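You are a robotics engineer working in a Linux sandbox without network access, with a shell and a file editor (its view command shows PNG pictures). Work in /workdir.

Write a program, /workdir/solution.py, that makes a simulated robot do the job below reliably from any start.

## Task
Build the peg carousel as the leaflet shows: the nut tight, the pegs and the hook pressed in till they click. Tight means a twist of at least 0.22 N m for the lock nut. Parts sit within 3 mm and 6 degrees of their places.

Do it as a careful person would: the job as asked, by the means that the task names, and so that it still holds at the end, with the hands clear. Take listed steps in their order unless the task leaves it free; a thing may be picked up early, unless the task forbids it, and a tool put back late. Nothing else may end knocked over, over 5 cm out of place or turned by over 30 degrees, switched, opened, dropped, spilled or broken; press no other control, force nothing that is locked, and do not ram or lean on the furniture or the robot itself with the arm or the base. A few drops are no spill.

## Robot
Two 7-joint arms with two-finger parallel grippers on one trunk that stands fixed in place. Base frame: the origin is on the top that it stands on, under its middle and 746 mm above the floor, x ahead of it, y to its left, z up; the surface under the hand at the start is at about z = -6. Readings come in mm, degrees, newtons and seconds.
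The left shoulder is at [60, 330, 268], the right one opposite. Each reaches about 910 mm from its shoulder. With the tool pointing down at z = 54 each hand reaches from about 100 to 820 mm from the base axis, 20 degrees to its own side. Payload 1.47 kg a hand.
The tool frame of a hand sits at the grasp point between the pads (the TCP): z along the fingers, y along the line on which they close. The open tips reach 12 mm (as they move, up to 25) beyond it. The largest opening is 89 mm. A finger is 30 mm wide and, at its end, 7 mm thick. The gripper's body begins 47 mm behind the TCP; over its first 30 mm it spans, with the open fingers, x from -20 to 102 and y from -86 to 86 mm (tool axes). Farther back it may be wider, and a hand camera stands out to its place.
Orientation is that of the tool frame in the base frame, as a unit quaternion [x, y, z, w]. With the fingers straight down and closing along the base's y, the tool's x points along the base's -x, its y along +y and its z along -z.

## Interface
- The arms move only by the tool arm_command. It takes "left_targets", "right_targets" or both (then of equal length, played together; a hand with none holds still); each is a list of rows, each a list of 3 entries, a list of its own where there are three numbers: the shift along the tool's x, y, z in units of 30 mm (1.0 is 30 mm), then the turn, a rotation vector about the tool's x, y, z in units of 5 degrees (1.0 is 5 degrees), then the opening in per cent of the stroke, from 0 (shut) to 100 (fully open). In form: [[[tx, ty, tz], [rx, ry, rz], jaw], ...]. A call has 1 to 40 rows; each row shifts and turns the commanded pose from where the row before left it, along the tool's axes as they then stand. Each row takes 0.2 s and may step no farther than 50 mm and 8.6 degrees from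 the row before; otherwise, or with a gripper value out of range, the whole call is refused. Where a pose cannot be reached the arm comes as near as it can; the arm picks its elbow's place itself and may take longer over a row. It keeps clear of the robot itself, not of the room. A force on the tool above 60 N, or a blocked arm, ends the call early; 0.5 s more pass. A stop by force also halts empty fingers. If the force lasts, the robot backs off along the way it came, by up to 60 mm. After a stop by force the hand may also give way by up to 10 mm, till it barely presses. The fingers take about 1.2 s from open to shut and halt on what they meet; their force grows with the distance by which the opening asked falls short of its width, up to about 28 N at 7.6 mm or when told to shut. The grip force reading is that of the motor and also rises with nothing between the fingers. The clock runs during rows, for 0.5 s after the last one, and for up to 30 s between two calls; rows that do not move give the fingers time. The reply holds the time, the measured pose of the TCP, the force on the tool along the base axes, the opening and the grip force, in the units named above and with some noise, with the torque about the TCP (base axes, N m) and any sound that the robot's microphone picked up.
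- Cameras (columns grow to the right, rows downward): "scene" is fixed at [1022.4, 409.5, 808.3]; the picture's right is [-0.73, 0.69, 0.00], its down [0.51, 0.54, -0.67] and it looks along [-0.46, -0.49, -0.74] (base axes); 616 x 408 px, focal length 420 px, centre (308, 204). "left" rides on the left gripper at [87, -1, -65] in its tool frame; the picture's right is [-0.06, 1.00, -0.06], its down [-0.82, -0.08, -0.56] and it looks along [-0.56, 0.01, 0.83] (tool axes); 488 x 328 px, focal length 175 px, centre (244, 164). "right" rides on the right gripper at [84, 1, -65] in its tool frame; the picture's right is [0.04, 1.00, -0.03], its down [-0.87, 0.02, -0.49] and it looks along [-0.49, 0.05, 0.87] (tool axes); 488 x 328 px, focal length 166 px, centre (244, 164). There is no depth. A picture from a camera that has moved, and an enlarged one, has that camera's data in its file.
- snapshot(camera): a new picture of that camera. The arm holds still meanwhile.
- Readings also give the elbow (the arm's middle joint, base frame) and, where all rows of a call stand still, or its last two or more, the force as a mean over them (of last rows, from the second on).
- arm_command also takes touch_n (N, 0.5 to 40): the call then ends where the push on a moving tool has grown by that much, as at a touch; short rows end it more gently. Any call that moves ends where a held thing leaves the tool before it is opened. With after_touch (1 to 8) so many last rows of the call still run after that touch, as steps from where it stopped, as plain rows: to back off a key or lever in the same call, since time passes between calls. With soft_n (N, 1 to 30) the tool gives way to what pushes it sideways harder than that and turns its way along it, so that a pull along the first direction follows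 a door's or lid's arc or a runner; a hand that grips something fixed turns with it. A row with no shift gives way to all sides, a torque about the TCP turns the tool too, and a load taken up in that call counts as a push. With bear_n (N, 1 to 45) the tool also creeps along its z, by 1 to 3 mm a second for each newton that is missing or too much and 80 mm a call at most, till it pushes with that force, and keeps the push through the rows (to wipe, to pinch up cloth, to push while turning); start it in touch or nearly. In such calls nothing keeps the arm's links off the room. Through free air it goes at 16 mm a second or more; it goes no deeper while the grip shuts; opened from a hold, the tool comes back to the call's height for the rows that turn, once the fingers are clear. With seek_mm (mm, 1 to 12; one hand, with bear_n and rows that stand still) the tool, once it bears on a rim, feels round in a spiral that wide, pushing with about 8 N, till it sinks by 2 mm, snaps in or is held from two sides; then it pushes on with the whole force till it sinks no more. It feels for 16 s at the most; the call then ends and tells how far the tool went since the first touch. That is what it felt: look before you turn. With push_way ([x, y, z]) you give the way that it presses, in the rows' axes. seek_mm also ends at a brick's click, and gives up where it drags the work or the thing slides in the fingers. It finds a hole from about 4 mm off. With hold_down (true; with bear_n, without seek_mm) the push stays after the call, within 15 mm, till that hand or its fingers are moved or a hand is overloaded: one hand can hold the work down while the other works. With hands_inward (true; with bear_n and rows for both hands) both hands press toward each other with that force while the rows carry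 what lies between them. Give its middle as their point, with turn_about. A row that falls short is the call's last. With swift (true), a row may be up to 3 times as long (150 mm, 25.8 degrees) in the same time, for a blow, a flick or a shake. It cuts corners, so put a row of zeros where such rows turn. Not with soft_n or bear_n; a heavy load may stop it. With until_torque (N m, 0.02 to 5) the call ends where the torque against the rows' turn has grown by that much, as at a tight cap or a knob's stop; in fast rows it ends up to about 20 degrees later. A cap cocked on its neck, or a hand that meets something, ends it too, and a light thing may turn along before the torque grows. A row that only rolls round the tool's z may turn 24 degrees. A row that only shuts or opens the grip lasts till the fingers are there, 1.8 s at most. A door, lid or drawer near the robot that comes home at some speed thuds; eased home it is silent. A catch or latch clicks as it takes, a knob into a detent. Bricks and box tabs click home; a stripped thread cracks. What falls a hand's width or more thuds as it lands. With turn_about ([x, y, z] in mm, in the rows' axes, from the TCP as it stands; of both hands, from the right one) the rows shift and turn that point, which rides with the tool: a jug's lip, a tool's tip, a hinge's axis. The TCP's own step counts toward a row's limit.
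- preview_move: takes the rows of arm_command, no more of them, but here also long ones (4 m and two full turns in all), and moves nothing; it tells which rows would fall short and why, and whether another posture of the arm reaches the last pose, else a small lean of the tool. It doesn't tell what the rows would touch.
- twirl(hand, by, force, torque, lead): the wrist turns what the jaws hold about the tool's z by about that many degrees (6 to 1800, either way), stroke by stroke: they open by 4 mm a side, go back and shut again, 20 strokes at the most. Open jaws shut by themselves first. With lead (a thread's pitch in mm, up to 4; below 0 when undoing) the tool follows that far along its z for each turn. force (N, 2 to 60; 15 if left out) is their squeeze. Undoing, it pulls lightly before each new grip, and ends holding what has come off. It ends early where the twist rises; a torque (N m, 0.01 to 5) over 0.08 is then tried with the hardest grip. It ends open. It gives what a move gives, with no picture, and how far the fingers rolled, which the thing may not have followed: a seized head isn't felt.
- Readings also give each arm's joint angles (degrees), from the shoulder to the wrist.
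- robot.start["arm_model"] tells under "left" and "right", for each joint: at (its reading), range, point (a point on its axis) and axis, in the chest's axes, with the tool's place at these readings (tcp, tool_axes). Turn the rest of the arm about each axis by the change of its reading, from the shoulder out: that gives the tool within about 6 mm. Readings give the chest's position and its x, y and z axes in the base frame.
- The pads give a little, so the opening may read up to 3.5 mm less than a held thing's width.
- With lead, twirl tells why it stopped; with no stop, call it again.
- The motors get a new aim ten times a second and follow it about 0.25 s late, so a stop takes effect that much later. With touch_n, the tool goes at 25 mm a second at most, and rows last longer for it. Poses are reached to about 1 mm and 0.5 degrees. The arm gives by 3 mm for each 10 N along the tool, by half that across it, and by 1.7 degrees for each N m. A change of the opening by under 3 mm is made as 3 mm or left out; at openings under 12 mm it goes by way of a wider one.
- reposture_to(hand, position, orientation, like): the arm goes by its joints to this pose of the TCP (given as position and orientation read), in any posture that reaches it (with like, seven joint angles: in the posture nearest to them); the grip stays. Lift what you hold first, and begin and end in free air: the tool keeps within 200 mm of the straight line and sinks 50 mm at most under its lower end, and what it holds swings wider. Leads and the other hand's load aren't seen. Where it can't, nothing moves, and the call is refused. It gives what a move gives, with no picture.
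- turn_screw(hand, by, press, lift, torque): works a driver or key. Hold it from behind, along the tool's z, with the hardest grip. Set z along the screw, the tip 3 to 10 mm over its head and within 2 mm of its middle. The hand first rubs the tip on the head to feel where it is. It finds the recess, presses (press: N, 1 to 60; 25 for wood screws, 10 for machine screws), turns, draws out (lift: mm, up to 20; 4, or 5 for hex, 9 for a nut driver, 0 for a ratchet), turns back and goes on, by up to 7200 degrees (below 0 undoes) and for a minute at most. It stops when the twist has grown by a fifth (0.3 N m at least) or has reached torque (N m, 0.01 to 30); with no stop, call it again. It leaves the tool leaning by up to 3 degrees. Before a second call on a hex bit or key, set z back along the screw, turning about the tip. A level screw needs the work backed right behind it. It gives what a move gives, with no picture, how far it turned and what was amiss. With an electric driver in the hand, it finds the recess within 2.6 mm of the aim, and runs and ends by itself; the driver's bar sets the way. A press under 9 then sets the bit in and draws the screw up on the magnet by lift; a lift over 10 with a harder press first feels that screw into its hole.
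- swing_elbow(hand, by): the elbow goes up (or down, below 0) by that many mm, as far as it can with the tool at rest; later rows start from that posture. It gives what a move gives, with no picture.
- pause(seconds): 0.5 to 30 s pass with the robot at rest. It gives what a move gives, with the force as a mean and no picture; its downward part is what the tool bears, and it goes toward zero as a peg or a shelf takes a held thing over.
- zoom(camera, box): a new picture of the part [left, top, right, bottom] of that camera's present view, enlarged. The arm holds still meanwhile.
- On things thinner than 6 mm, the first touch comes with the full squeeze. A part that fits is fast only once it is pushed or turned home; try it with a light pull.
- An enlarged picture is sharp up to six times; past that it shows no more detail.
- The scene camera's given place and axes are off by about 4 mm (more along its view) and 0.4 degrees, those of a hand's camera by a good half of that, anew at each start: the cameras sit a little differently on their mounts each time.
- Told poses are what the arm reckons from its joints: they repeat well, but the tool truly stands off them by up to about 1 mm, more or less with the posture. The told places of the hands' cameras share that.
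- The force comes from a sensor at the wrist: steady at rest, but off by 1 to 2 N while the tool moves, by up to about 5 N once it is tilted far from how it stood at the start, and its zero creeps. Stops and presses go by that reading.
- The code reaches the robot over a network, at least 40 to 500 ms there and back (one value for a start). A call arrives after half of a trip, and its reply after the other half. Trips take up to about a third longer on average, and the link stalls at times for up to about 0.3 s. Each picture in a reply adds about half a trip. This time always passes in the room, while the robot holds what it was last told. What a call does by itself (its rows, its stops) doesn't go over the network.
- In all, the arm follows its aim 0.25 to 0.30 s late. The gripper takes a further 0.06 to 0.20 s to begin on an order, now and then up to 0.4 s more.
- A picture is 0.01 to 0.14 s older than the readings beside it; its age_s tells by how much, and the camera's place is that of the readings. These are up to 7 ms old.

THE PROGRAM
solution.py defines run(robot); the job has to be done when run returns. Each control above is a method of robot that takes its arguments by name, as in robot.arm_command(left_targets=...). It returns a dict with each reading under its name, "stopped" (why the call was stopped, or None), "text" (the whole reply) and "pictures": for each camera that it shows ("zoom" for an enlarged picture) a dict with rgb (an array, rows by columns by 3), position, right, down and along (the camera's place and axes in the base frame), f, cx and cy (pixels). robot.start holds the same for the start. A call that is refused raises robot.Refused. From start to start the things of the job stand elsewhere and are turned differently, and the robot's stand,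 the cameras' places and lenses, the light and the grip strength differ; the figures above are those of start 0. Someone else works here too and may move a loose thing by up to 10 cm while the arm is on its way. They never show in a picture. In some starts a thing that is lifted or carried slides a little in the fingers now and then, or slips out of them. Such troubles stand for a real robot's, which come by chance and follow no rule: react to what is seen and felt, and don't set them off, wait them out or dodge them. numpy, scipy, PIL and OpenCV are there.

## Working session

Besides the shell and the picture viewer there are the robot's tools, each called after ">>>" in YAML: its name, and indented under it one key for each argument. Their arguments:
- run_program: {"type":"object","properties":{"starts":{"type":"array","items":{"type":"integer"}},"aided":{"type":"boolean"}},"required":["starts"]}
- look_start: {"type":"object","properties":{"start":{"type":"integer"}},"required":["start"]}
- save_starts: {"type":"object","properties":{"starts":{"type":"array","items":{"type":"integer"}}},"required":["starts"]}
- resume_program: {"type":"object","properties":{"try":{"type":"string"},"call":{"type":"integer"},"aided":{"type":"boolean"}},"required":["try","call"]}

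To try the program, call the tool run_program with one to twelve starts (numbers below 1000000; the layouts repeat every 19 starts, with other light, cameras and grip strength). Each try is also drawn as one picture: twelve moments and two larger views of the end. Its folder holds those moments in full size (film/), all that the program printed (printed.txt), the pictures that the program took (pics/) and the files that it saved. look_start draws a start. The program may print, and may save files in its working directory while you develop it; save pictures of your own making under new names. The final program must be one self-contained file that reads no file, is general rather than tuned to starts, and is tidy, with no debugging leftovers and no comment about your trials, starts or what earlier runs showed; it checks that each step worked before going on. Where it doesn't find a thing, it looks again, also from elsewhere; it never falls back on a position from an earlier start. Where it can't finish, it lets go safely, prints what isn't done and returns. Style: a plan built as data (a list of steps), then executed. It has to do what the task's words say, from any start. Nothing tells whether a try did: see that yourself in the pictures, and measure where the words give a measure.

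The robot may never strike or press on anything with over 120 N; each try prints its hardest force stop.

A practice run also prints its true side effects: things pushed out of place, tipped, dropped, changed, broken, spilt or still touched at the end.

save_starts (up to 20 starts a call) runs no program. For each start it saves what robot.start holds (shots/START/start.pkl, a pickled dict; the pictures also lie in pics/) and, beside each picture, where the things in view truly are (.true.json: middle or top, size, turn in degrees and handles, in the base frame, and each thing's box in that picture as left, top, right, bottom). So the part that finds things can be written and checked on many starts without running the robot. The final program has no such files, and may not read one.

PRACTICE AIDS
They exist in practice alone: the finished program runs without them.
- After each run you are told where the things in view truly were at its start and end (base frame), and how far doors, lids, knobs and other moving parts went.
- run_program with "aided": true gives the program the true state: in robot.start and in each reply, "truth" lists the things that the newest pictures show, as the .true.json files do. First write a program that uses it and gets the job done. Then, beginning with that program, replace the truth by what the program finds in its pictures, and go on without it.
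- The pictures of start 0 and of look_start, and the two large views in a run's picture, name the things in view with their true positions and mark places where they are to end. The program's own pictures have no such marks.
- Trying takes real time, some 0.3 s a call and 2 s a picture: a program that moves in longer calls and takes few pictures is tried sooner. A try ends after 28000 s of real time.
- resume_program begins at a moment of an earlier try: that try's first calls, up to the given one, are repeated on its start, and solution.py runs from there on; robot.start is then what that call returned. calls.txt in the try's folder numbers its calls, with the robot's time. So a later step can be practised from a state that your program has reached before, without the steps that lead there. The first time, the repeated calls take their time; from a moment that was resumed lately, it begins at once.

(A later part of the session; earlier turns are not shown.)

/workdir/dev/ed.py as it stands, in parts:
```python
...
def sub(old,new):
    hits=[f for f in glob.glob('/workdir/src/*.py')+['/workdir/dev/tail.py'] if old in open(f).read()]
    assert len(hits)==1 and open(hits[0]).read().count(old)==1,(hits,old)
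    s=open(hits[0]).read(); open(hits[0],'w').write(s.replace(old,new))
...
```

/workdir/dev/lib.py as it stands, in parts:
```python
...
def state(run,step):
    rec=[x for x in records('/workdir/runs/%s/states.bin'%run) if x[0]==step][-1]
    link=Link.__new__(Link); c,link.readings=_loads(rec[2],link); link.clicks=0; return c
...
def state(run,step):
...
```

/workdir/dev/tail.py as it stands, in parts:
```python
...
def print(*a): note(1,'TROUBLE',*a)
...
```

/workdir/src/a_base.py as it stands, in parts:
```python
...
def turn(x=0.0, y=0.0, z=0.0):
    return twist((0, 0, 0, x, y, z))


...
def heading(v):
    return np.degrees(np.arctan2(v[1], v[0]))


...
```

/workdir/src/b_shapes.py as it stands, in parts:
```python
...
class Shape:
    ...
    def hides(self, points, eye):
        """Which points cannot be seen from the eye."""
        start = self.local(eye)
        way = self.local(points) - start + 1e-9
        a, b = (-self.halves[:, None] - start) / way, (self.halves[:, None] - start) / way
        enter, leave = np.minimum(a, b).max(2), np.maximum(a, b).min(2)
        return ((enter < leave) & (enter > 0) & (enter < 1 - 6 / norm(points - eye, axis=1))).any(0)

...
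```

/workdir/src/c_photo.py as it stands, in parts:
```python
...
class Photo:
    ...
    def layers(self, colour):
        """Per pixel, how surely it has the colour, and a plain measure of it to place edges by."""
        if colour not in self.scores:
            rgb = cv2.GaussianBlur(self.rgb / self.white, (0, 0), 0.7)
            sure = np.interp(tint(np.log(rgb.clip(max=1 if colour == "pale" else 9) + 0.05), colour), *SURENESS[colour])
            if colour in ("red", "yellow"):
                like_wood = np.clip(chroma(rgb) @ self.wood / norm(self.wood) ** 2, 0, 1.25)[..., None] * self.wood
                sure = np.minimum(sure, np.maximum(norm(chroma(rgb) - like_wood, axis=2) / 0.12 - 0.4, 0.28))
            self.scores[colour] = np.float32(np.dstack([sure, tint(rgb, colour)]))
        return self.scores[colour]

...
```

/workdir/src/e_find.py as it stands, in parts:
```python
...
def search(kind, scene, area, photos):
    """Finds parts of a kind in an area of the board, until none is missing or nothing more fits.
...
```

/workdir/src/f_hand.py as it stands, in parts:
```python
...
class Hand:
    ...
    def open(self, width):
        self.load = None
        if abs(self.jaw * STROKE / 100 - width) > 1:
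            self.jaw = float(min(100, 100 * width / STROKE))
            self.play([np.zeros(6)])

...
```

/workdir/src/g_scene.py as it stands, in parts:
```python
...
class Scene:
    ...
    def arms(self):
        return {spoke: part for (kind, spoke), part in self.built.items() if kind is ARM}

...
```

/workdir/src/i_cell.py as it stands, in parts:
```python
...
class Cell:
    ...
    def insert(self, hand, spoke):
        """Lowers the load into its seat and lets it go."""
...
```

```bash
cd /workdir && export OMP_NUM_THREADS=1 OPENBLAS_NUM_THREADS=1 && cat dev/ed.py && python - <<'E'
import sys; sys.path.insert(0,'dev')
from ed import *
sub('''        """Which points cannot be seen from the eye."""
''','''        """Which points cannot be seen from the eye."""
        if len(points) > 3000:
            return np.concatenate([self.hides(some, eye) for some in np.array_split(points, 2)])
''')
sub('''        if colour not in self.scores:
''','''        if colour not in self.scores:
            self.scores.clear()
''')
E
python tmp/mem.py; cat src/h_plan.py
```

```text
import glob
def sub(old,new):
    hits=[f for f in glob.glob('/workdir/src/*.py')+['/workdir/dev/tail.py'] if old in open(f).read()]
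    assert len(hits)==1 and open(hits[0]).read().count(old)==1,(hits,old)
    s=open(hits[0]).read(); open(hits[0],'w').write(s.replace(old,new))
def between(a,b,new):
    """replace from a (incl.) up to b (excl.)"""
    hits=[f for f in glob.glob('/workdir/src/*.py')+['/workdir/dev/tail.py'] if a in open(f).read()]
    assert len(hits)==1 and open(hits[0]).read().count(a)==1,(hits,a)
    s=open(hits[0]).read(); i=s.index(a); j=s.index(b,i+1) if b else len(s); open(hits[0],'w').write(s[:i]+new+s[j:])
start (12, 12)
import (97, 97)
loaded (110, 111) (656, 976, 3)
leaflet (147, 174) [28, 64]
cloth (159, 174) [28, 48]
racked (169, 174) [28, 55]
hook (155, 237) [28, 120] 1.4
arm (211, 274) [29, 145] 5.6
yellow peg (216, 274) [29, 141] 2.2
red peg (216, 274) [30, 141] 2.2
lock nut (244, 274) [30, 127] 1.4
loaded (241, 274) (656, 976, 3)
leaflet (241, 274) [30, 66]
cloth (241, 274) [30, 51]
racked (241, 274) [30, 57]
hook (233, 274) [30, 115] 0.9
arm (209, 281) [30, 150] 5.3
yellow peg (209, 281) [30, 120] 1.0
red peg (216, 281) [30, 120] 0.9
lock nut (216, 281) [30, 115] 0.8


# ---------------------------------------------------------------- planning grips and ways

# way: the poses from free air to the tool's pose; exit: those that lead back to free air.
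Reach = namedtuple("Reach", "cost hand load opening way exit")

MOST_TILT = 66
HANDOVER_COST = 4
STANDOFF, HOVER = 55, 30
ASTRIDE = 46      # the opening with which the fingers come down round an arm's end
RAKE = (ARM, 0)   # the seat of the arm that is borrowed to rake with


def cheapest(costs, groups, each=1):
    """Indices by rising cost, with at most so many from each group."""
    order = np.lexsort((costs, groups))
    order = order[np.arange(len(order)) - np.searchsorted(groups[order], groups[order]) < each]
    return order[np.argsort(costs[order])]


def trace(way):
    """Closely spaced poses along a way, without its first."""
    return np.concatenate([line(a, b, 6)[1:] for a, b in zip(way, way[1:])])


def room(obstacles, tools, width, load=None):
    """For each tool pose, how near the gripper and its load come to the obstacles."""
    points, palm = hand_points(width)
    points = points if load is None else np.r_[points, load.skin]
    return np.minimum(obstacles.clearance(tools, points), obstacles.clearance(tools, palm, 25) - 5)


class Planner:
    """Chooses grips, postures and ways that are clear of all that the scene holds."""

    def __init__(self, scene, hands):
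        self.scene, self.hands = scene, hands

    def other(self, hand):
        return self.hands[hand is self.hands[0]]

    def by_side(self, part):
        """Both hands, first the one on the part's side."""
        return sorted(self.hands, key=lambda hand: -hand.sign * apply(inv(self.scene.board), part.middle)[0])

    def obstacles(self, hand, *but):
        return union(self.scene.things(*but), self.other(hand).shape)

    def without(self, parts):
        """A planner for the scene as it will be once these loose parts are gone."""
        cleared = copy(self.scene)
        cleared.loose = [part for part in cleared.loose if part not in parts]
        return Planner(cleared, self.hands)

    def route(self, hand, goal):
        """Two poses, above the hand and above the goal, between which the arm can swing; and its last posture."""
        obstacles, here = self.obstacles(hand), hand.pose
        least = min(0, hand.arm_room(obstacles, hand.joints[None])[0] - 3)
        levels = self.scene.board[2, 3] + np.array([-99, 90, 150, 220, 300])
        for margin, back, level, pull in product((16, 8), (0, 90), levels, (0, 0.15, 0.3)):
            ends = [pose((hand.shoulder - T[:3, 3]) * (pull, pull, 0) * (level > T[2, 3]))
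                    @ shift(z=max(level - T[2, 3], 0)) @ T for T in np.array([here, goal]) @ shift(z=-back)]
            Q, free = hand.postures(ends, obstacles)
            if np.allclose(ends[0], here):
                Q[0], free[0] = hand.joints, 1
            if free.min() <= least:
                continue
            swing = np.linspace(*Q, int(np.abs((Q[1] - Q[0]) * (20, 20, 10, 15, 8, 8, 4)).max()) + 3)
            path = np.r_[line(here, ends[0], 20), hand.chain.forward(swing)[0][1:-1], line(ends[1], goal, 20)]
            gaps = room(obstacles, path, hand.width, hand.load)
            gone = np.r_[0, np.cumsum(norm(np.diff(path[:, :3] * (60, 60, 60, 1), axis=0), axis=(1, 2)))]
            wanted = np.minimum(gaps[0] + 0.05 * gone, gaps[-1] + 0.05 * (gone[-1] - gone)).clip(max=margin) - 2
            if (gaps > wanted).all() and hand.arm_room(obstacles, swing).min() > least:
                return *ends, Q[1]
        return None

    def vantage(self, hand, points, distance, earlier):
        """The tool pose whose camera best shows what the earlier photos show little of, or from one side only."""
        things, middle = self.scene.things(), points.mean(0)
        screens = things[things.distances(points).min(1) > -1]
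        angles = lattice(range(0, 360, 30), (12, 30, 45, 58), (0, 90, 180, 270), (14, 35))
        tools = np.array([hand.facing(middle, distance, *some) for some in angles])
        obstacles = self.obstacles(hand)
        costs = hand.effort(tools, obstacles) + angles[:, 1] / 20
        usable = np.flatnonzero((costs < 9) & (obstacles.clearance(tools, hand_outposts(hand.width), 50) > 45))
        usable = usable[cheapest(costs[usable], usable // 8, 2)]
        if len(usable) == 0:
            raise Trouble(f"the {hand.side} hand has no place to look from")
        worth = np.array([hand.view(tools[k]).behind(screens).sees(points) for k in usable], float)
        sights = (tools[usable] @ hand.mount)[:, :3, 3] - middle
        for photo in earlier:
            sight = photo.T[:3, 3] - middle
            apart = arccos(sights @ sight / distance / norm(sight))
            worth *= np.where(photo.behind(screens).sees(points), 0.05 + 0.45 * (apart[:, None] / 60).clip(max=1), 1)
        return tools[usable[np.argmax(np.log(worth.sum(1) + 1e-9) - 0.08 * costs[usable])]]

    def seating(self, hand, load, seat):
        """The pose of the part at its seat in which this hand best brings it there, if there is one."""
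        if load.pinch is not load.kind.pinches[0] or arccos(-load.T[2, 2]) > load.kind.lean + 10:
            return None
        places = np.array([seat @ turn(z=spin) for spin in load.kind.spins])
        tools, obstacles = places @ inv(load.T), self.scene.things()
        costs = np.maximum(*(hand.effort(shift(z=z) @ tools, obstacles) for z in (0, load.kind.entry + 30)))
        gaps = np.minimum(*(room(obstacles, tools, load.pinch.width + extra) for extra in (0, RELEASE)))
        costs += np.where(gaps > 0.3, 2 * nearness(gaps, 4), np.inf)
        return places[costs.argmin()] if np.isfinite(costs.min()) else None

    def meeting(self, giver, load, seat):
        """Where the giver holds its load out, and the other hand's reach for a grip that can seat it."""
        taker, kind, table = self.other(giver), load.kind, grips(load.kind)
        body = union(PALM, fingers(load.pinch.width), fingers(load.pinch.width + OPENINGS[0]))
        frames = [load.T @ turn(z=spin) for spin in (range(0, 180, 30) if kind.is_round else [0])]
        frame, grip = lattice(range(len(frames)), np.flatnonzero(table.seats)).astype(int).T
        tools = np.array(frames)[frame] @ table.tools[grip]
        opening = kind.pinches[0].width + OPENINGS[0]
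        gaps = body.clearance(tools, hand_outposts(opening))
        costs = table.costs[grip] + arccos(-table.tools[grip, 2, 2]) / 20 + 3 * nearness(gaps, 8) + 99 * (gaps < 2)
        tried = 0
        for k in cheapest(costs, 10000 * frame + table.groups[grip])[:30]:
            taken = Part(kind, inv(table.tools[grip[k]]), kind.pinches[0])
            path = line(tools[k] @ shift(z=-STANDOFF), tools[k], 12)
            if room(body, path, opening).min() < 2 or room(body, tools[k], taken.pinch.width)[0] < 2:
                continue
            tried += 1
            if tried < 9 and self.seating(taker, taken, seat) is not None:
                place = self.meeting_place(giver, load, path)
                if place is not None:
                    return place, Reach(costs[k], taker, taken, opening, place @ path[[0, -1]], [])
        return None

    def meeting_place(self, giver, load, path):
        """A pose of the giver, low and beside the carousel, at which the taker can follow a path in its frame."""
        taker, board, things = self.other(giver), self.scene.board, self.scene.things()
        across = Rotation.align_vectors([(0, giver.sign, 0)], [path[0, :3, 2] - (0, 0, 1)])[0].as_matrix()
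        turns = np.array([turn(z=yaw) @ turn(x=tilt) @ turn(y=roll) @ pose(axes=across)
                          for yaw, tilt, roll in product((-50, -25, 0, 25, 50), (-25, 0, 25), range(0, 360, 20))])
        turns = turns[(turns[:, 2, 2] < 0.2) & ((turns @ path[0])[:, 2, 2] < 0.2)]
        spots = lattice((-160, 160), (-90, 0), (20, 70, 130))
        places = np.concatenate([pose(spot) @ turns for spot in apply(board, spots)])
        costs = giver.effort(places, things) + (places[:, 2, 3] - board[2, 3]) / 80
        for hand, T in ((taker, path[0]), (taker, path[-1]), (giver, shift(z=-STANDOFF))):
            best = np.argsort(costs)[:len(costs) // 2]
            places, costs = places[best], costs[best] + hand.effort(places[best] @ T, things) / 2
        for place in places[np.argsort(costs)[:np.isfinite(costs).sum()]]:
            if (room(things, [place, place @ shift(z=-STANDOFF)], 50, load).min() > 15
                    and room(things, place @ path[[0, -1]], 50).min() > 15
                    and taker.postures(place @ path[-1], giver.shape_at(place, giver.postures(place, things)[0][0]))[1] > 7):
                return place
        return None

    def reaches(self, hand, part, allowed=True):
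        """The ways in which a hand can take a part up with the grips allowed, best first."""
        kind, table, obstacles = part.kind, grips(part.kind), self.scene.things(part)
        spins = [0]
        if kind.is_round:
            lying = heading(part.T[2]) + np.array([0, -12, 12, -25, 25, -40, 40])
            spins = lying if abs(part.T[2, 2]) < 0.9 else range(0, 180, 15)
        frames = [[part.T @ turn(z=spin)] * len(kind.pinches) for spin in spins]
        frames.insert(0, [levelled(frames[0][0], pinch) for pinch in kind.pinches])
        tools = np.array(frames)[:, table.pinches] @ table.tools
        frame, grip = np.nonzero((arccos(-tools[..., 2, 2]) < MOST_TILT) & allowed)
        tools, groups = tools[frame, grip], 10000 * frame + table.groups[grip]
        near = obstacles[obstacles.distances(part.middle)[:, 0] < 160]
        gaps = np.zeros(len(tools))
        for index, pinch in enumerate(kind.pinches):
            for points in (hand_outposts(pinch.width)[:8:3], hand_outposts(pinch.width + OPENINGS[-1])):
                some = (table.pinches[grip] == index) & (gaps >= 0)
                gaps[some] = near.clearance(tools[some], points, 6) - 1
        free = np.flatnonzero(gaps > 0)
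        costs = table.costs[grip] + arccos(-tools[:, 2, 2]) / 30 + 2 * nearness(gaps, 3) + 2 * (frame == 0)
        free = free[cheapest(costs[free], groups[free], 3)]
        costs[free] += hand.effort(tools[free], obstacles)
        exits = self.exits(part, obstacles)
        for k in sorted(free[np.isfinite(costs[free])], key=costs.__getitem__)[:60]:
            load = Part(kind, inv(table.tools[grip[k]]), kind.pinches[table.pinches[grip[k]]])
            found = self.ways(hand, tools[k], load.pinch.width, part, obstacles, exits)
            if found:
                yield Reach(costs[k], hand, load, *found)

    def exits(self, part, obstacles):
        """The series of shifts by which a part itself can come away: straight up, or first a little up and aside."""
        gaps = obstacles.distances(part.skin).min(1)
        touching, around = obstacles[(gaps > -2) & (gaps < 1.5)], obstacles[(gaps >= 1.5) & (gaps < 120)]
        sideways = [(self.scene.board @ turn(z=yaw))[:3, 0] for yaw in range(0, 360, 45) if not part.racked]
        series = [[(0, 0, 70)]] + [[(0, 0, z), far * way + (0, 0, z), far * way + (0, 0, 70)]
                                   for far, way, z in product((20, 45, 75), sideways, (4, 23))]
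        free = []
        for shifts in series:
            path = trace([pose()] + [pose(step) for step in shifts])
            if around.clearance(path, part.skin).min() > 0.5 and (
                    part.racked or touching.clearance(path, part.skin).min() > -2.5):
                free.append(shifts)
        return free

    def ways(self, hand, tool, width, part, obstacles, exits):
        """The opening, the way in and the way out for a grip, if it has them."""
        def first_free(series, things, opening):
            for shifts in series:
                way = np.array([tool] + [pose(step) @ tool for step in shifts])
                path = trace(way)
                if (things.clearance(path, hand_outposts(opening)).min() > 0.7 and room(things, path, opening).min() > 0.7
                        and np.isfinite(hand.effort(way, obstacles)).all()):
                    return way
            return None

        for opening in (min(width + extra, int(STROKE)) for extra in OPENINGS):
            if room(obstacles, tool, opening)[0] > 0.9 and room(obstacles, tool, width)[0] > 0.9:
                way_in = first_free([[-70 * tool[:3, 2]], [(0, 0, 70)], *exits], union(obstacles, part.bulk), opening)
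                way_out = None if way_in is None else first_free(exits, obstacles, width)
                if way_out is not None:
                    return opening, way_in[::-1], way_out[1:]
        return None

    def pick(self, part, seat=None):
        """The best reach for a part: to seat it with the same hand, else with the other, else to lay it elsewhere."""
        table, fallback = grips(part.kind), None
        for hand in self.by_side(part):
            best = next(self.reaches(hand, part), None)
            fallback = fallback or best
            if best and seat is None:
                break
            if best:
                direct = next((reach for reach in islice(self.reaches(hand, part, table.seats), 25)
                               if self.seating(hand, reach.load, seat) is not None), None)
                if direct and direct.cost < best.cost + HANDOVER_COST:
                    return direct
                passed = next((reach for reach in islice(self.reaches(hand, part, table.passes), 5)
                               if self.meeting(hand, reach.load, seat)), None)
                if passed or direct:
                    return passed or direct
        return fallback

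    def easiest(self, parts):
        """Of parts of one kind, the one to take next: upright arms first, but lying pegs while there is most room."""
        order = sorted(parts, key=lambda part: (part.misses // 2, round(part.T[2, 2]) * (-1 if part.kind is ARM else 1)))
        return next((part for part in order if self.pick(part)), order[0])

    def in_the_way(self, part, means):
        """Of the fewest near neighbours without which the means would get at a part, one that can be taken up."""
        gaps = {other: other.bulk.distance(part.skin, 110).min() + 40 * other.racked for other in self.scene.loose}
        near = sorted((other for other in gaps if gaps[other] < 110 and other is not part), key=gaps.get)[:7]
        if not means(self.without(near), part):
            return None
        group = next((near[:count] for count in range(len(near)) if means(self.without(near[:count]), part)), near)
        return next((other for other in reversed(group) if self.pick(other)), None)

    def pulls(self, part):
        """Level shifts that bring a part farther into the open, best first."""
        board, solids, things, found = self.scene.board, self.scene.solids, self.scene.things(part), []
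        column = np.r_[part.skin, part.skin + (0, 0, 45)]
        for yaw, far in product(range(0, 360, 30), (35, 55, 80)):
            pull = far * (board @ turn(z=yaw))[:3, 0]
            before, after = (solids[len(GROUND.poses):].distance(column + step, 30).mean() for step in (0, pull))
            tracks = np.linspace(part.skin, part.skin + pull, far // 4) + (0, 0, 3)
            stuck, bumped = ((shape.distance(tracks).min(0) < 0).mean() for shape in (solids, things))
            brink = apply(inv(board), part.skin + pull)[:, 1].min() - TABLE_EDGE
            found.append((before - after + 80 * stuck + 8 * bumped + far / 12 + 60 * nearness(brink, 70), pull))
        return [pull for cost, pull in sorted(found, key=lambda item: item[0])[:10] if cost < 10]

    def stroke(self, hand, load, part):
        """The way on which the shut fingers, or the tenon of an arm in them, come down behind a part to draw it along.

        It leads over the end of the stroke, over its start and down, and then along the stroke.
        """
        board, things, width = self.scene.board, self.scene.things(part), load.pinch.width if load else 0
        prongs = [shift(z=ARM.entry) @ inv(load.T)] if load else [on_tiptoe(tilt, 0) for tilt in (0, -25, 25, -45, 45)]
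        holds = np.array([pose(axes=board[:3, :3]) @ turn(z=yaw) @ prong for prong in prongs for yaw in range(0, 360, 15)])
        efforts = hand.effort(pose(part.middle) @ holds, things) + arccos(-holds[:, 2, 2]) / 30
        spots = lattice(range(-60, 61, 3), range(-60, 61, 3), (TABLE_TOP + 1.3, MAT_TOP + 1.3))
        spots = apply(board, spots + apply(inv(board), part.middle) * (1, 1, 0))
        spots = spots[self.scene.things().distance(spots + (0, 0, 6)) > 7]
        points = np.r_[hand_outposts(width), load.skin[::3]] if load else hand_outposts(width)
        for pull in self.pulls(part):
            ahead = spots[:, None] + np.outer(range(8, 25, 2), pull / norm(pull))
            depths = np.minimum(*(part.bulk.distance(ahead + (0, 0, z)) for z in (2.5, 7))).min(1)
            spot, hold = np.nonzero(np.outer(depths < -1.5, np.isfinite(efforts)))
            costs = efforts[hold] + np.abs(np.cross(spots[spot] - part.middle, pull)[:, 2]) / norm(pull) / 6
            tools = holds[hold]
            tools[:, :3, 3] += spots[spot]
            gaps = np.minimum(self.scene.things()[len(GROUND.poses):].clearance(tools, points, 4),
                              4 * things.clearance(pose(pull) @ tools, points, 4))
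            free = np.flatnonzero(gaps > 1.5)
            for k, lift in product(free[cheapest((costs - gaps)[free], hold[free], 3)][:25], (80, 24, 17)):
                way = np.array([shift(z=z) @ pose(along * pull) @ tools[k]
                                for along, z in ((1, 90), (1, lift), (0, lift), (0, 0), (1, 0), (1, 90))])
                if (room(things, trace(way), width, load).min() > 0.7 and room(part.bulk, trace(way[:4]), width, load).min() > 1.5
                        and np.isfinite(hand.effort(way, things)).all()):
                    return way[:5]
        return None

    def raking(self, part):
        """A hand and its stroke to rake a part out; and, if fingers will not do, its reach for an arm to rake with."""
        for hand in self.by_side(part):
            way = self.stroke(hand, None, part)
            if way is not None:
                return hand, way, None
        if RAKE in self.scene.built and (NUT, 0) not in self.scene.built:
            hand = self.by_side(part)[0]
            for reach in islice(self.reaches(hand, self.scene.built[RAKE], grips(ARM).pinches == 1), 0, 12, 3):
                way = self.stroke(hand, reach.load, part)
                if way is not None:
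                    return hand, way, reach
        return None

    def resting(self, hand, load):
        """A tool pose that lays the load on a free spot of the mat."""
        kind, board, things = load.kind, self.scene.board, self.scene.things()
        lays = []
        for stance, spin in product(kind.stances, kind.spins if kind.is_round else [0]):
            T = stance @ turn(z=spin) @ pose(-kind.middle)
            pointing = (T @ inv(load.T))[:3, 2]
            askew = max(arccos(-pointing[2]) - 55, 0)
            T = turn(y=askew) @ turn(z=-heading(pointing)) @ T
            tool = shift(z=MAT_TOP - apply(T, kind.skin)[:, 2].min()) @ T @ inv(load.T)
            drop = max(1 - GROUND.clearance(tool, hand_outposts(load.pinch.width))[0], 0)
            cost = drop + apply(tool, load.middle)[2] + arccos(-tool[2, 2]) / 15 + 2 * askew * (kind is HOOK)
            lays.append((cost, shift(z=drop) @ tool))
        spots = lattice(range(-270, 291, 20), range(-100, 101, 20), [0])
        free = things[len(GROUND.poses):].distance(apply(board, spots + (0, 0, MAT_TOP + 15)), 80)
        free = np.minimum(free, JIG.distance(spots, 80))
        spots, free = spots[np.argsort(-free)[:40]], -np.sort(-free)[:40]
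        for _, lay in sorted(lays, key=lambda item: item[0])[:3]:
            tools = np.array([board @ pose(spot) @ turn(z=yaw) @ lay for spot in spots for yaw in range(0, 360, 30)])
            gaps = things[len(GROUND.poses):].clearance(tools, np.r_[load.skin[::4], hand_outposts(50)], 30)
            costs = hand.effort(tools, things) - np.repeat(free, 12) / 20 - gaps / 5
            for k in np.argsort(costs)[:10]:
                path = line(shift(z=4) @ tools[k], shift(z=20) @ tools[k] @ shift(z=-STANDOFF), 10)
                if np.isfinite(costs[k]) and room(things, path, load.pinch.width + RELEASE, load).min() > 2:
                    return tools[k]
        raise Trouble(f"there is no free spot for the {kind.name}")

    def bearing(self, hand, part, obstacles):
        """A cost, and the stand (hand, part, tool pose) in which the shut fingertips rest on a part from above."""
        height, width, tilts = (22.5, 6, [0]) if part.kind is HOOK else (12, 0, (0, -15, 15, -30, 30))
        top = pose(apply(part.T, (0, 0, height))) @ turn(z=heading(part.T[:, 0]))
        angles = lattice(part.kind.spins, tilts)
        tools = np.array([top @ turn(z=spin) @ on_tiptoe(tilt, width) for spin, tilt in angles])
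        outward, across = (top[:2, 3] - origin[:2] for origin in (hand.shoulder, self.scene.hub[:, 3]))
        costs = np.maximum(*(hand.effort(shift(z=z) @ tools, obstacles) for z in (0, HOVER))) + np.abs(angles[:, 1]) / 8
        costs += np.abs(tools[:, :2, 1] @ outward) / norm(outward) - tools[:, :2, 0] @ across / 200 + norm(outward) / 100
        costs[room(obstacles, tools, width) < 2] = np.inf
        return costs.min(), (hand, part, tools[costs.argmin()])

    def pressing(self, part, counterparts):
        """The stands of the hands: one on any of the counterparts, to hold it down, and then one on the part."""
        options = []
        for hand in self.hands:
            cost, stand = self.bearing(hand, part, self.scene.things(part))
            body = hand.shape_at(stand[2], hand.postures(stand[2], self.scene.things(part))[0][0])
            taken = [body.at(pose(offset)) for offset in lattice((-15, 15), (-15, 15), (-HOVER, HOVER))]
            for counterpart in counterparts:
                extra, hold = self.bearing(self.other(hand), counterpart, union(self.scene.things(counterpart), *taken))
                options.append((cost + extra / 2 - norm(counterpart.middle - part.middle) / 15, [hold, stand]))
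            if not counterparts:
                options.append((cost, [stand]))
        cost, stands = min(options, key=lambda option: option[0])
        if not np.isfinite(cost):
            raise Trouble(f"no hand can press the {part.kind.name}")
        note(1, 'pressing', [(hand.side, round(arccos(-tool[2, 2]))) for hand, _, tool in stands], cost)
        return stands

    def screwing(self):
        """The hand that turns the nut and its pose at the middle of a stroke; the other's pose astride an arm's end."""
        scene, options = self.scene, []
        sweep = union(disc(114, (95, 175)), disc(64, (55, 350))).at(scene.hub)
        for hand in self.hands:
            outward = heading(scene.hub[:3, 3] - hand.shoulder)
            middle = pose(scene.built[NUT, 0].T[:3, 3] + (0, 0, 5 + tip(36))) @ turn(z=outward + 180) @ DOWN
            turning = hand.effort(middle, scene.things())[0] + norm(middle[:3, 3] - hand.shoulder) / 200
            for arm in scene.arms.values():
                tools = np.array([arm.T @ shift(EYES[1], 0, 4) @ DOWN @ turn(y=tilt) @ shift(z=-12) @ turn(z=flip)
                                  for tilt, flip in product((40, 50, 60, 68), (0, 180))])
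                gaps = np.minimum(room(sweep, tools, 40), 4 * room(scene.things(arm), tools, 40))
                costs = np.maximum(*(self.other(hand).effort(tools @ shift(z=-z), union(sweep, scene.things()))
                                     for z in (0, STANDOFF))) + np.where(gaps > 4, 4 * nearness(gaps, 16), np.inf)
                options.append((turning + costs.min(), hand, middle, tools[costs.argmin()]))
        cost, *choice = min(options, key=lambda option: option[0])
        if not np.isfinite(cost):
            raise Trouble("no hand can steady the carousel")
        return choice

    def straightening(self, spoke):
        """A hand, and its pose, in the frame of an arm's seat, with the fingers on either side of the outer eye."""
        scene, options = self.scene, []
        things = scene.things(scene.arms[spoke], scene.built[RED, spoke])
        for hand, tilt, flip in product(self.hands, (0, 15, 30), (0, 180)):
            astride = shift(EYES[1], 0, 1) @ DOWN @ turn(y=tilt) @ shift(z=-tip(25)) @ turn(z=flip)
            way = scene.seat(ARM, spoke) @ line(astride, astride @ shift(z=-STANDOFF), 30)
            gap = room(things, way, ASTRIDE).min()
            cost = hand.effort(way, things).max() + tilt / 20 + norm(way[0, :3, 3] - hand.shoulder) / 100
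            options.append((cost + 4 * nearness(gap, 15) if gap > 4 else np.inf, hand, astride))
        cost, *choice = min(options, key=lambda option: option[0])
        if not np.isfinite(cost):
            raise Trouble("no hand can straighten an arm")
        return choice
```

```bash
cd /workdir && export OMP_NUM_THREADS=1 OPENBLAS_NUM_THREADS=1; cat tmp/tr.py; for s in 57 64 73; do echo == $s; grep -E "straighten|screwing" runs/025_start$s/log.txt | cut -c1-150 | head -24; done; cat src/d_parts.py
```

```text
import sys; sys.path.insert(0,'/workdir/dev')
from lib import *
for run in sorted(glob.glob('/workdir/runs/%s*'%sys.argv[1])):
    run=run.split('/')[-1]
    for step in (11,12,24,38):
        try: c=state(run,step)
        except IndexError: continue
        sc=c.scene
        rel=[inv(sc.hub@turn(z=60*s))@sc.arms[s].T for s in range(6)]
        print(run,step,'hub %.1f'%heading((inv(sc.board)@sc.hub)[:,0]),np.round([heading(T[:,0]) for T in rel],1),'tenon',np.round([T[1,3] for T in rel],1),'peg',np.round([apply(T,(93,0,0))[1] for T in rel],1))
== 57
 670  261   screwing left 50.00 [-124.5 7.75 11.7]
2070  864   ==== STEP 38 straighten the arms t 1445.50
2076  871   straighten 3 right 30.00 78.21 [0.06 3.92 1.57 4.42 1.50 0.05]
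2089  881   straighten 4 right 15.00 77.53 [2.11 2.62 0.20 1.18 1.15 1.97]
2106  893   straighten 5 left 0.00 77.36 [1.26 2.62 0.40 2.93 0.01 1.11]
2120  903   straighten 1 right 30.00 77.35 [0.28 3.96 1.30 3.59 0.54 0.89]
2134  914   straightened 76.81 [3.14 0.99 1.05 1.23 1.74 2.97]
2134  914   TROUBLE straighten the arms: an arm is not yet straight
2139  919   straighten 3 right 30.00 76.17 [2.27 2.01 0.79 1.76 1.00 2.42]
2150  926   straighten 4 right 0.00 75.64 [2.92 1.16 1.32 1.01 1.48 2.90]
2164  936   straighten 2 right 15.00 75.38 [0.89 3.23 0.40 2.95 0.10 1.46]
2176  944   straighten 5 left 0.00 75.03 [1.27 2.85 0.47 2.73 0.08 1.27]
2190  953   straighten 1 right 30.00 75.12 [0.24 4.25 1.40 3.71 0.75 0.90]
2206  964   straightened 74.59 [3.05 1.26 1.09 1.33 1.35 2.74]
2206  964   TROUBLE straighten the arms: an arm is not yet straight
2210  969   straighten 3 right 30.00 74.04 [2.27 1.73 0.89 1.72 0.81 2.35]
2224  978   straighten 4 right 0.00 73.61 [2.40 1.45 0.77 1.84 0.84 2.38]
2236  985   straighten 5 right 0.00 73.45 [1.40 2.19 0.09 2.84 0.01 1.16]
2249  994   straighten 1 right 30.00 73.50 [0.81 3.70 0.89 3.51 0.43 1.15]
2265 1003   straighten 0 left 30.00 73.02 [3.34 0.95 1.16 1.13 1.45 2.92]
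2278 1012   straightened 73.06 [0.99 3.05 0.56 3.23 0.46 1.16]
2278 1012   TROUBLE straighten the arms: an arm is not yet straight
2283 1017   straighten 3 right 30.00 72.90 [0.48 3.71 0.90 3.45 0.75 0.78]
2297 1027   straighten 2 right 15.00 72.33 [1.56 2.40 0.38 1.62 0.08 1.42]
== 64
 731  288   screwing left 50.00 [-125.7 2.12 11.7]
2310  861   ==== STEP 38 straighten the arms t 1551.10
2320  868   straighten 3 right 30.00 97.02 [2.11 4.47 3.58 6.37 5.61 5.67]
2338  880   straighten 4 left 0.00 96.03 [0.74 1.59 0.84 2.81 2.07 2.90]
2351  887   straighten 2 left 30.00 95.03 [0.76 1.61 0.37 3.25 2.35 3.81]
2369  899   straighten 5 left 0.00 94.75 [0.26 2.49 1.29 3.63 2.43 3.67]
2385  908   straighten 1 left 15.00 94.17 [1.57 1.54 0.37 2.33 1.51 2.95]
2402  916   straighten 0 left 30.00 93.81 [2.00 1.14 0.24 1.91 0.96 1.58]
2417  926   straightened 93.69 [0.51 2.41 1.37 3.33 2.25 3.02]
2417  926   TROUBLE straighten the arms: an arm is not yet straight
2422  931   straighten 3 right 30.00 93.40 [0.37 2.81 1.98 3.89 3.16 3.42]
2439  941   straighten 4 left 0.00 92.59 [0.84 1.78 0.80 2.58 1.66 2.09]
2451  948   straighten 5 left 0.00 91.91 [1.10 1.74 0.80 2.54 1.15 1.65]
2466  958   straighten 1 left 15.00 91.27 [2.05 1.09 0.15 2.27 1.44 2.22]
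2479  966   straighten 0 left 30.00 90.94 [2.03 0.99 0.09 1.83 1.10 1.38]
2495  976   straightened 90.86 [0.61 2.50 1.83 3.41 2.75 2.71]
2495  976   TROUBLE straighten the arms: an arm is not yet straight
2500  981   straighten 3 right 30.00 90.59 [0.00 2.78 2.44 4.12 3.47 3.12]
2514  990   straighten 4 left 0.00 89.84 [0.70 1.60 1.02 2.55 1.74 1.87]
2528  999   straighten 2 left 30.00 88.92 [1.42 1.34 0.90 2.74 1.24 2.87]
2544 1010   straighten 5 left 0.00 88.46 [0.53 1.79 1.64 3.30 2.17 2.51]
2559 1019   straighten 1 left 15.00 87.86 [1.81 1.29 0.67 2.52 2.01 2.30]
2574 1026   straighten 0 left 30.00 87.55 [2.52 1.01 1.31 2.33 1.77 1.05]
2588 1036   straightened 87.53 [0.56 2.70 2.54 3.92 3.20 2.65]
== 73
 653  241   screwing left 50.00 [-65.7 -107.1 11.7]
2204  851   ==== STEP 38 straighten the arms t 1577.30
2210  858   straighten 3 right 30.00 79.86 [1.01 0.32 2.76 5.65 3.55 1.32]
2227  868   straighten 4 right 15.00 79.29 [4.05 2.60 0.74 1.23 0.28 1.51]
2243  878   straighten 5 right 0.00 78.96 [3.85 3.21 0.07 1.90 0.27 1.60]
2257  885   straighten 1 right 30.00 78.61 [2.46 1.63 1.26 3.48 1.56 0.58]
2278  895   straighten 0 left 30.00 78.72 [1.31 0.84 2.68 5.17 3.11 0.53]
2292  903   straightened 78.85 [0.66 0.02 3.26 5.64 3.70 1.42]
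2292  903   TROUBLE straighten the arms: an arm is not yet straight
2297  908   straighten 3 right 30.00 78.95 [0.70 0.29 3.09 5.68 3.56 1.28]
2311  916   straighten 4 right 0.00 78.26 [3.25 2.84 0.49 1.84 0.24 1.08]
2326  924   straighten 5 right 0.00 78.03 [2.96 2.48 0.16 2.15 0.37 0.92]
2341  932   straighten 1 right 30.00 77.64 [2.33 1.48 1.34 2.79 1.50 0.61]
2358  941   straighten 0 left 30.00 77.79 [0.53 0.53 2.36 4.50 2.61 0.68]
2372  948   straightened 77.84 [0.60 0.14 2.88 4.90 3.24 1.20]
2372  948   TROUBLE straighten the arms: an arm is not yet straight
2378  953   straighten 3 right 30.00 77.88 [0.69 0.20 2.83 5.01 3.26 1.47]
2393  961   straighten 4 right 30.00 77.36 [3.24 1.95 0.09 1.68 0.06 1.06]
2409  971   straighten 5 right 0.00 76.97 [3.00 2.20 0.20 1.62 0.09 1.34]
2423  979   straighten 1 right 30.00 76.77 [1.86 0.93 1.55 2.48 1.33 0.32]
2440  990   straighten 0 left 30.00 76.79 [1.13 0.70 1.95 3.48 1.98 0.30]
2454 1000   straightened 76.87 [0.66 0.04 2.78 4.37 2.92 1.03]
2454 1000   TROUBLE straighten the arms: an arm is not yet straight
2459 1005   straighten 3 right 30.00 76.88 [0.65 0.10 2.90 4.48 2.94 1.49]


# ---------------------------------------------------------------- the parts

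EYES = (47.2, 93.0)
OPENINGS, RELEASE = (16, 8), 8   # how much wider than a part the fingers open
THREAD_START, NUT_HOME, HOOK_HOME, LEAD = 16.0, 8.0, 22.5, 1.25

# A pair of faces to pinch: the frame's y is the closing line. A round one has the part's z as its axis.
Pinch = namedtuple("Pinch", "frame width is_round cost")
Grips = namedtuple("Grips", "tools pinches costs groups seats passes")


@dataclass(eq=False)
class Kind:
    """What is known of a kind of part, in its own frame (z up when it is built in)."""

    name: str
    colour: str
    count: int
    shape: Shape
    bulk: Shape      # a simpler shape that holds it
    anchor: tuple    # a point well inside it
    stances: list    # the ways it may lie, apart from its heading
    homes: list      # its places in a rack
    pinches: list    # the first is the one to seat it by
    spins: range     # the turns about its z that give the same assembly
    entry: float     # how far above its seat it first meets the carousel
    bed: Shape       # what it sits on there
    lean: float      # how far the tool may lean while it seats it

    def __post_init__(self):
        self.skin = self.shape.skin(5)
        self.middle = (self.skin.min(0) + self.skin.max(0)) / 2
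        self.is_round = len(self.spins) > 6
        self.top = self.shape[self.shape.bounds[1][:, 2] > 1]


@dataclass(eq=False)
class Part:
    kind: Kind
    T: np.ndarray
    pinch: Pinch = None
    racked: bool = False
    clicked: bool = False
    misses: int = 0

    @property
    def bulk(self):
        return self.kind.bulk.at(self.T)

    @property
    def skin(self):
        return apply(self.T, self.kind.skin)

    @property
    def middle(self):
        return apply(self.T, self.kind.middle)


ARM = Kind(
    "arm", "blue", 6,
    shape=union(box((-6, 37), 6, (0, 8)), box((57, 83), 6, (0, 8)), box(5, 5, (-15, 0)),
                *(ring(7.5, 12.4, (0, 8), 12).at(shift(x)) for x in EYES)),
    bulk=union(box((-6, 93), 6, (0, 8)), box(5, 5, (-15, 0)), *(disc(12.6, (0, 8)).at(shift(x)) for x in EYES)),
    anchor=(66, 0, 4),
    stances=[turn(y=pitch) @ turn(x=roll) for roll in (0, 90, 180, 270) for pitch in (-14, 0, 14)],
    homes=[shift(-296.3, y, -41.7) for y in (-105, -63, -21, 21, 63, 105)],
    pinches=[Pinch(shift(16, 0, 4) @ DOWN, 12, False, 0),
             Pinch(shift(EYES[1], 0, 4) @ DOWN, 25, True, 0.5),
             Pinch(shift(EYES[0], 0, 4) @ DOWN, 25, True, 3),
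             Pinch(shift(88, 0, 4) @ turn(x=90), 8, False, 0)],
    spins=range(1), entry=15, lean=30,
    bed=union(JIG, *(box((18, 130), 7, (0, 8)).at(turn(z=yaw)) for yaw in (-60, 60))).at(shift(-SOCKET_RADIUS)))
NUT = Kind(
    "lock nut", "pale", 1,
    shape=union(disc(26.5, (0, 3.5)), disc(17.7, (0, 13))), bulk=union(disc(26.5, (0, 3.5)), disc(18, (0, 13))),
    anchor=(0, 0, 5), stances=[turn(), turn(x=180), turn(x=138)], homes=[],
    pinches=[Pinch(shift(z=8.5) @ DOWN, 36, True, 0), Pinch(shift(z=2) @ DOWN, 53, True, 3)],
    spins=range(0, 360, 15), entry=16.5, bed=disc(60, (-20, 0)), lean=30)
PEG_STANCES = ((76, 10), (76, 80), (94, 10), (94, 80), (45, 45), (0, 0))
YELLOW, RED = (Kind(
    colour + " peg", colour, 6,
    shape=union(disc(10, (0, 10)), disc(10, (12, 10), 0.8), disc(7.4, (-8, 0)), box(6, 4, (-42, -8)),
                box(6, 4, (-54, -42), (0.5, 1))),
    bulk=union(disc(10, (0, 12)), disc(7.4, (-8, 0)), disc(6.3, (-54, -8))),
    anchor=(0, 0, -12), stances=[turn(y=lean) @ turn(z=roll) for lean, roll in PEG_STANCES],
    homes=[shift(x, y) for y in (-34, 104, 12, 58) for x in (200, 248, 296)],
    pinches=[Pinch(shift(z=5) @ DOWN, 20, True, 0), Pinch(shift(z=-30) @ DOWN, 8, True, 0),
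             Pinch(shift(z=-21) @ turn(x=90), 66, False, 2)],
    spins=range(0, 360, 15), entry=54, bed=disc(14, (-20, 0)), lean=45) for colour in ("yellow", "red"))
HOOK_SHAPE = union(disc(9, (0, 22.5)), wire(3, [(0, 22), (0, 29)] + [(20.5 * np.cos(a), 57 + 20.5 * np.sin(a))
                                                                    for a in np.radians(np.linspace(212, -12, 11))]))
HOOK = Kind(
    "hook", "blue", 1, shape=HOOK_SHAPE, bulk=HOOK_SHAPE, anchor=(0, 0, 12),
    stances=[turn()] + [turn(x=lean) @ turn(z=face) for lean in (84, 98) for face in (0, 180)], homes=[],
    pinches=[Pinch(shift(z=50) @ DOWN, 6, False, 0), Pinch(shift(z=11) @ turn(z=90) @ DOWN, 18, True, 0),
             Pinch(shift(z=57) @ turn(z=90) @ DOWN, 46, False, 2)],
    spins=range(0, 360, 180), entry=10, bed=disc(60, (-20, 0)), lean=30)
KINDS = (ARM, NUT, YELLOW, RED, HOOK)


def pad_places(kind, pinch):
    """Pitch, side and depth of the fingertips at which the pads lie on a pinch alone, and what they cover of it."""
    plane = lattice(range(-22, 23), [pinch.width / 2 - 0.5], range(-32, 33))
    faces = plane[kind.shape.distance(apply(pinch.frame, plane)) < 0]
    whole = apply(inv(pinch.frame), kind.shape.skin(2))
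    for pitch in range(0, 360, 15):
        (face_x, _, face_z), (x, y, z) = (apply(turn(y=-pitch), points).T for points in (faces, whole))
        wide = np.abs(y) > pinch.width / 2 + 0.8
        for side, depth in product(range(-20, 21, 4), (-14, -8, -4, -1.5, 0, 1.3, 2.6, 4, 6, 8, 11, 14)):
            on = (np.abs(face_x - side) < 14.5) & (face_z < depth - 0.5) & (face_z > depth - 39)
            if on.sum() < 13 or (wide & (np.abs(x - side) < 18) & (z < depth + 1.5)).any() or z.min() < depth - 62:
                continue
            if not pinch.is_round or min(faces[on, 0].max(), -faces[on, 0].min()) >= 2:
                yield pitch, side, depth, on.sum(), abs(face_x[on].mean() - side) + 0.4 * (depth - face_z[on].mean())


@lru_cache(None)
def grips(kind):
    """All tool poses that hold a part, in its frame; which of them can seat it, and which can pass it on."""
    out, first = [], kind.pinches[0]
    wanted = box(16, first.width / 2 + 15, (-70, 3)).at(first.frame)
    for index, pinch in enumerate(kind.pinches):
        places, outposts = list(pad_places(kind, pinch)), hand_outposts(pinch.width)
        plenty = min(170, max(place[3] for place in places))
        for (pitch, side, depth, area, off), flip in product(places, (0, 1)):
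            tool = pinch.frame @ turn(y=pitch) @ shift(side, 0, depth - tip(pinch.width)) @ turn(z=180 * flip)
            seats = (index == 0 and abs(wrap(pitch)) <= kind.lean and area > 0.5 * plenty
                     and kind.bed.clearance(tool, np.r_[outposts, hand_outposts(pinch.width + RELEASE)])[0] > 1.2)
            passes = wanted.clearance(tool, outposts)[0] > 3
            if area > 0.3 * plenty:
                cost = pinch.cost + 4 * nearness(area, plenty) + 0.05 * off
                out.append((tool, index, cost, 1000 * index + pitch + flip, seats, passes))
    return Grips(*(np.array(column) for column in zip(*out)))


def levelled(T, pinch):
    """The pose into which level pads turn a part that lies askew."""
    frame = T @ pinch.frame
    if abs(frame[2, 1]) > 0.65:
        return T
    pitch = 15 * round(heading((frame[2, 2], -frame[2, 0])) / 15)
    return pose(frame[:3, 3]) @ turn(z=heading(frame[:, 1]) - 90) @ turn(y=pitch) @ inv(pinch.frame)


def squared(held, pinch):
    """A part's pose in the tool's frame, set as the shut pads make it lie."""
    frame = held @ pinch.frame
    line = frame[:3, 1] * np.sign(frame[1, 1])
    if pinch.is_round:
        line = np.array([0, 1, 0]) - held[1, 2] * held[:3, 2]
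    spin = Rotation.align_vectors([(0, 1, 0)], [line])[0].as_matrix()
    return pose(frame[:3, 3] * (1, 0, 1), spin @ frame[:3, :3]) @ inv(pinch.frame)
```

```bash
cd /workdir && export OMP_NUM_THREADS=1 OPENBLAS_NUM_THREADS=1 && cat > tmp/tr2.py <<'E'
import sys; sys.path.insert(0,'/workdir/dev')
from lib import *
import re
for run in sorted(glob.glob('/workdir/runs/%s*'%sys.argv[1])):
    L=open(run+'/log.txt').read(); m=re.search(r'screwing (\w+) \S+ \[(\S+) (\S+)',L)
    run=run.split('/')[-1]
    if m: print(run,'helper spoke',round(heading((float(m[2]),float(m[3])))/60)%6)
    for step in (11,12,24,30,36):
        try: c=state(run,step)
        except IndexError: continue
        sc=c.scene
        rel=[inv(sc.hub@turn(z=60*s))@sc.arms[s].T for s in range(6)]
        a=np.array([heading(T[:,0]) for T in rel])
        print('  ',step,'hub %5.1f'%heading((inv(sc.board)@sc.hub)[:,0]),'mean %4.1f'%a.mean(),' '.join('%4.1f'%v for v in a-a.mean()))
E
python tmp/tr2.py 025
```

```text
025_start46 helper spoke 3
   11 hub  -2.8 mean  2.0 -0.1  0.5  0.2  0.1 -0.1 -0.6
   12 hub  -3.1 mean  1.6 -0.3  0.2  0.5  1.0 -0.4 -0.9
   24 hub  -5.0 mean  2.8 -1.3  0.8  0.9  0.8 -0.5 -0.7
   30 hub  -3.7 mean  2.5 -1.4  0.4  1.1  0.3  0.0 -0.5
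   36 hub  -3.4 mean  2.0 -2.1  0.3  0.4  0.8  0.7 -0.2
025_start57 helper spoke 3
   11 hub  -4.1 mean  0.7  0.0  0.5 -0.6 -0.3  0.0  0.5
   12 hub  -4.8 mean -0.8 -0.4  0.6  0.7  1.7 -1.1 -1.3
   24 hub  -7.3 mean  1.9  0.1  0.8  0.6  1.1 -1.3 -1.3
   30 hub  -8.2 mean  1.9 -0.2  0.9  0.4  1.7 -0.7 -2.0
   36 hub  -8.0 mean  1.6 -0.9  1.1 -0.0  1.5 -0.3 -1.4
025_start58 helper spoke 3
   11 hub  -1.4 mean  0.8 -0.3 -0.5  0.2  0.4  0.3 -0.2
   12 hub  -2.0 mean -0.7 -0.6 -0.2  0.5  2.4 -0.7 -1.4
   24 hub  -3.4 mean  1.2 -0.4 -1.3  1.9  2.3 -0.7 -1.8
   30 hub  -3.9 mean  0.5 -0.3 -1.0  2.1  2.6 -1.4 -1.9
   36 hub  -3.8 mean  0.7 -0.5 -1.0  2.2  2.9 -1.2 -2.4
025_start64 helper spoke 3
   11 hub  -3.3 mean  0.9 -1.3 -0.9  0.4  1.8  0.7 -0.6
   12 hub  -3.4 mean  2.1 -0.4 -0.4 -0.5  1.0  0.2 -0.0
   24 hub  -3.8 mean  3.2 -0.1 -0.2 -0.6  0.7  0.0  0.1
   30 hub  -2.6 mean  3.2 -0.2  0.2 -1.1  0.9 -0.2  0.4
   36 hub  -2.2 mean  2.7 -1.6  0.0 -0.7  1.2  0.4  0.6
025_start67 helper spoke 3
   11 hub  -1.5 mean -0.1  0.5  0.3  0.4 -0.2 -1.0 -0.1
   12 hub  -2.3 mean -0.3 -0.1 -0.3  0.1  1.1 -0.2 -0.6
   24 hub  -4.1 mean  2.6  0.3 -0.1  0.1  1.1 -0.1 -1.2
   30 hub  -4.0 mean  2.5 -0.2  0.1  0.3  1.5 -0.1 -1.6
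   36 hub  -4.0 mean  2.3  0.3  0.4 -0.5  1.5  0.2 -1.9
025_start68 helper spoke 3
   11 hub  -0.1 mean -1.0 -0.4 -0.3  0.7 -0.0 -0.0  0.0
   12 hub  -0.7 mean -0.1 -0.1 -0.2  0.3  0.4 -0.1 -0.2
   24 hub -11.1 mean  2.3  1.7  1.0  0.9 -5.0  0.8  0.5
   30 hub -10.8 mean  1.8  1.4  0.8  1.0 -5.0  1.3  0.5
   36 hub -10.3 mean  1.8  1.1  0.6  0.7 -4.3  1.7  0.2
025_start73 helper spoke 4
   11 hub  -2.2 mean  0.8  1.1  0.0 -1.0 -1.2  0.0  1.1
   12 hub  -2.9 mean -0.3 -0.3 -0.6 -0.2  0.1  1.3 -0.3
   24 hub  -6.2 mean  2.3 -0.6 -1.1  0.2  1.4  1.0 -0.9
   30 hub  -5.7 mean  1.8 -1.0 -0.6  0.6  1.3  0.7 -1.0
   36 hub  -5.0 mean  1.6 -2.1 -1.8  0.2  2.8  1.5 -0.6
025_start74 helper spoke 3
   11 hub  -1.1 mean -0.5 -0.7  0.3  0.5  0.2 -0.1 -0.2
   12 hub  -1.7 mean -0.9 -0.8  0.2  0.6  1.6 -0.7 -0.9
   24 hub  -5.0 mean  2.2 -0.8  0.8  1.6  1.3 -1.6 -1.3
   30 hub  -3.4 mean  1.6 -0.3  0.8 -0.8  1.7 -0.9 -0.5
   36 hub  -3.2 mean  1.7 -0.3  1.0 -1.4  1.7 -0.8 -0.2
```

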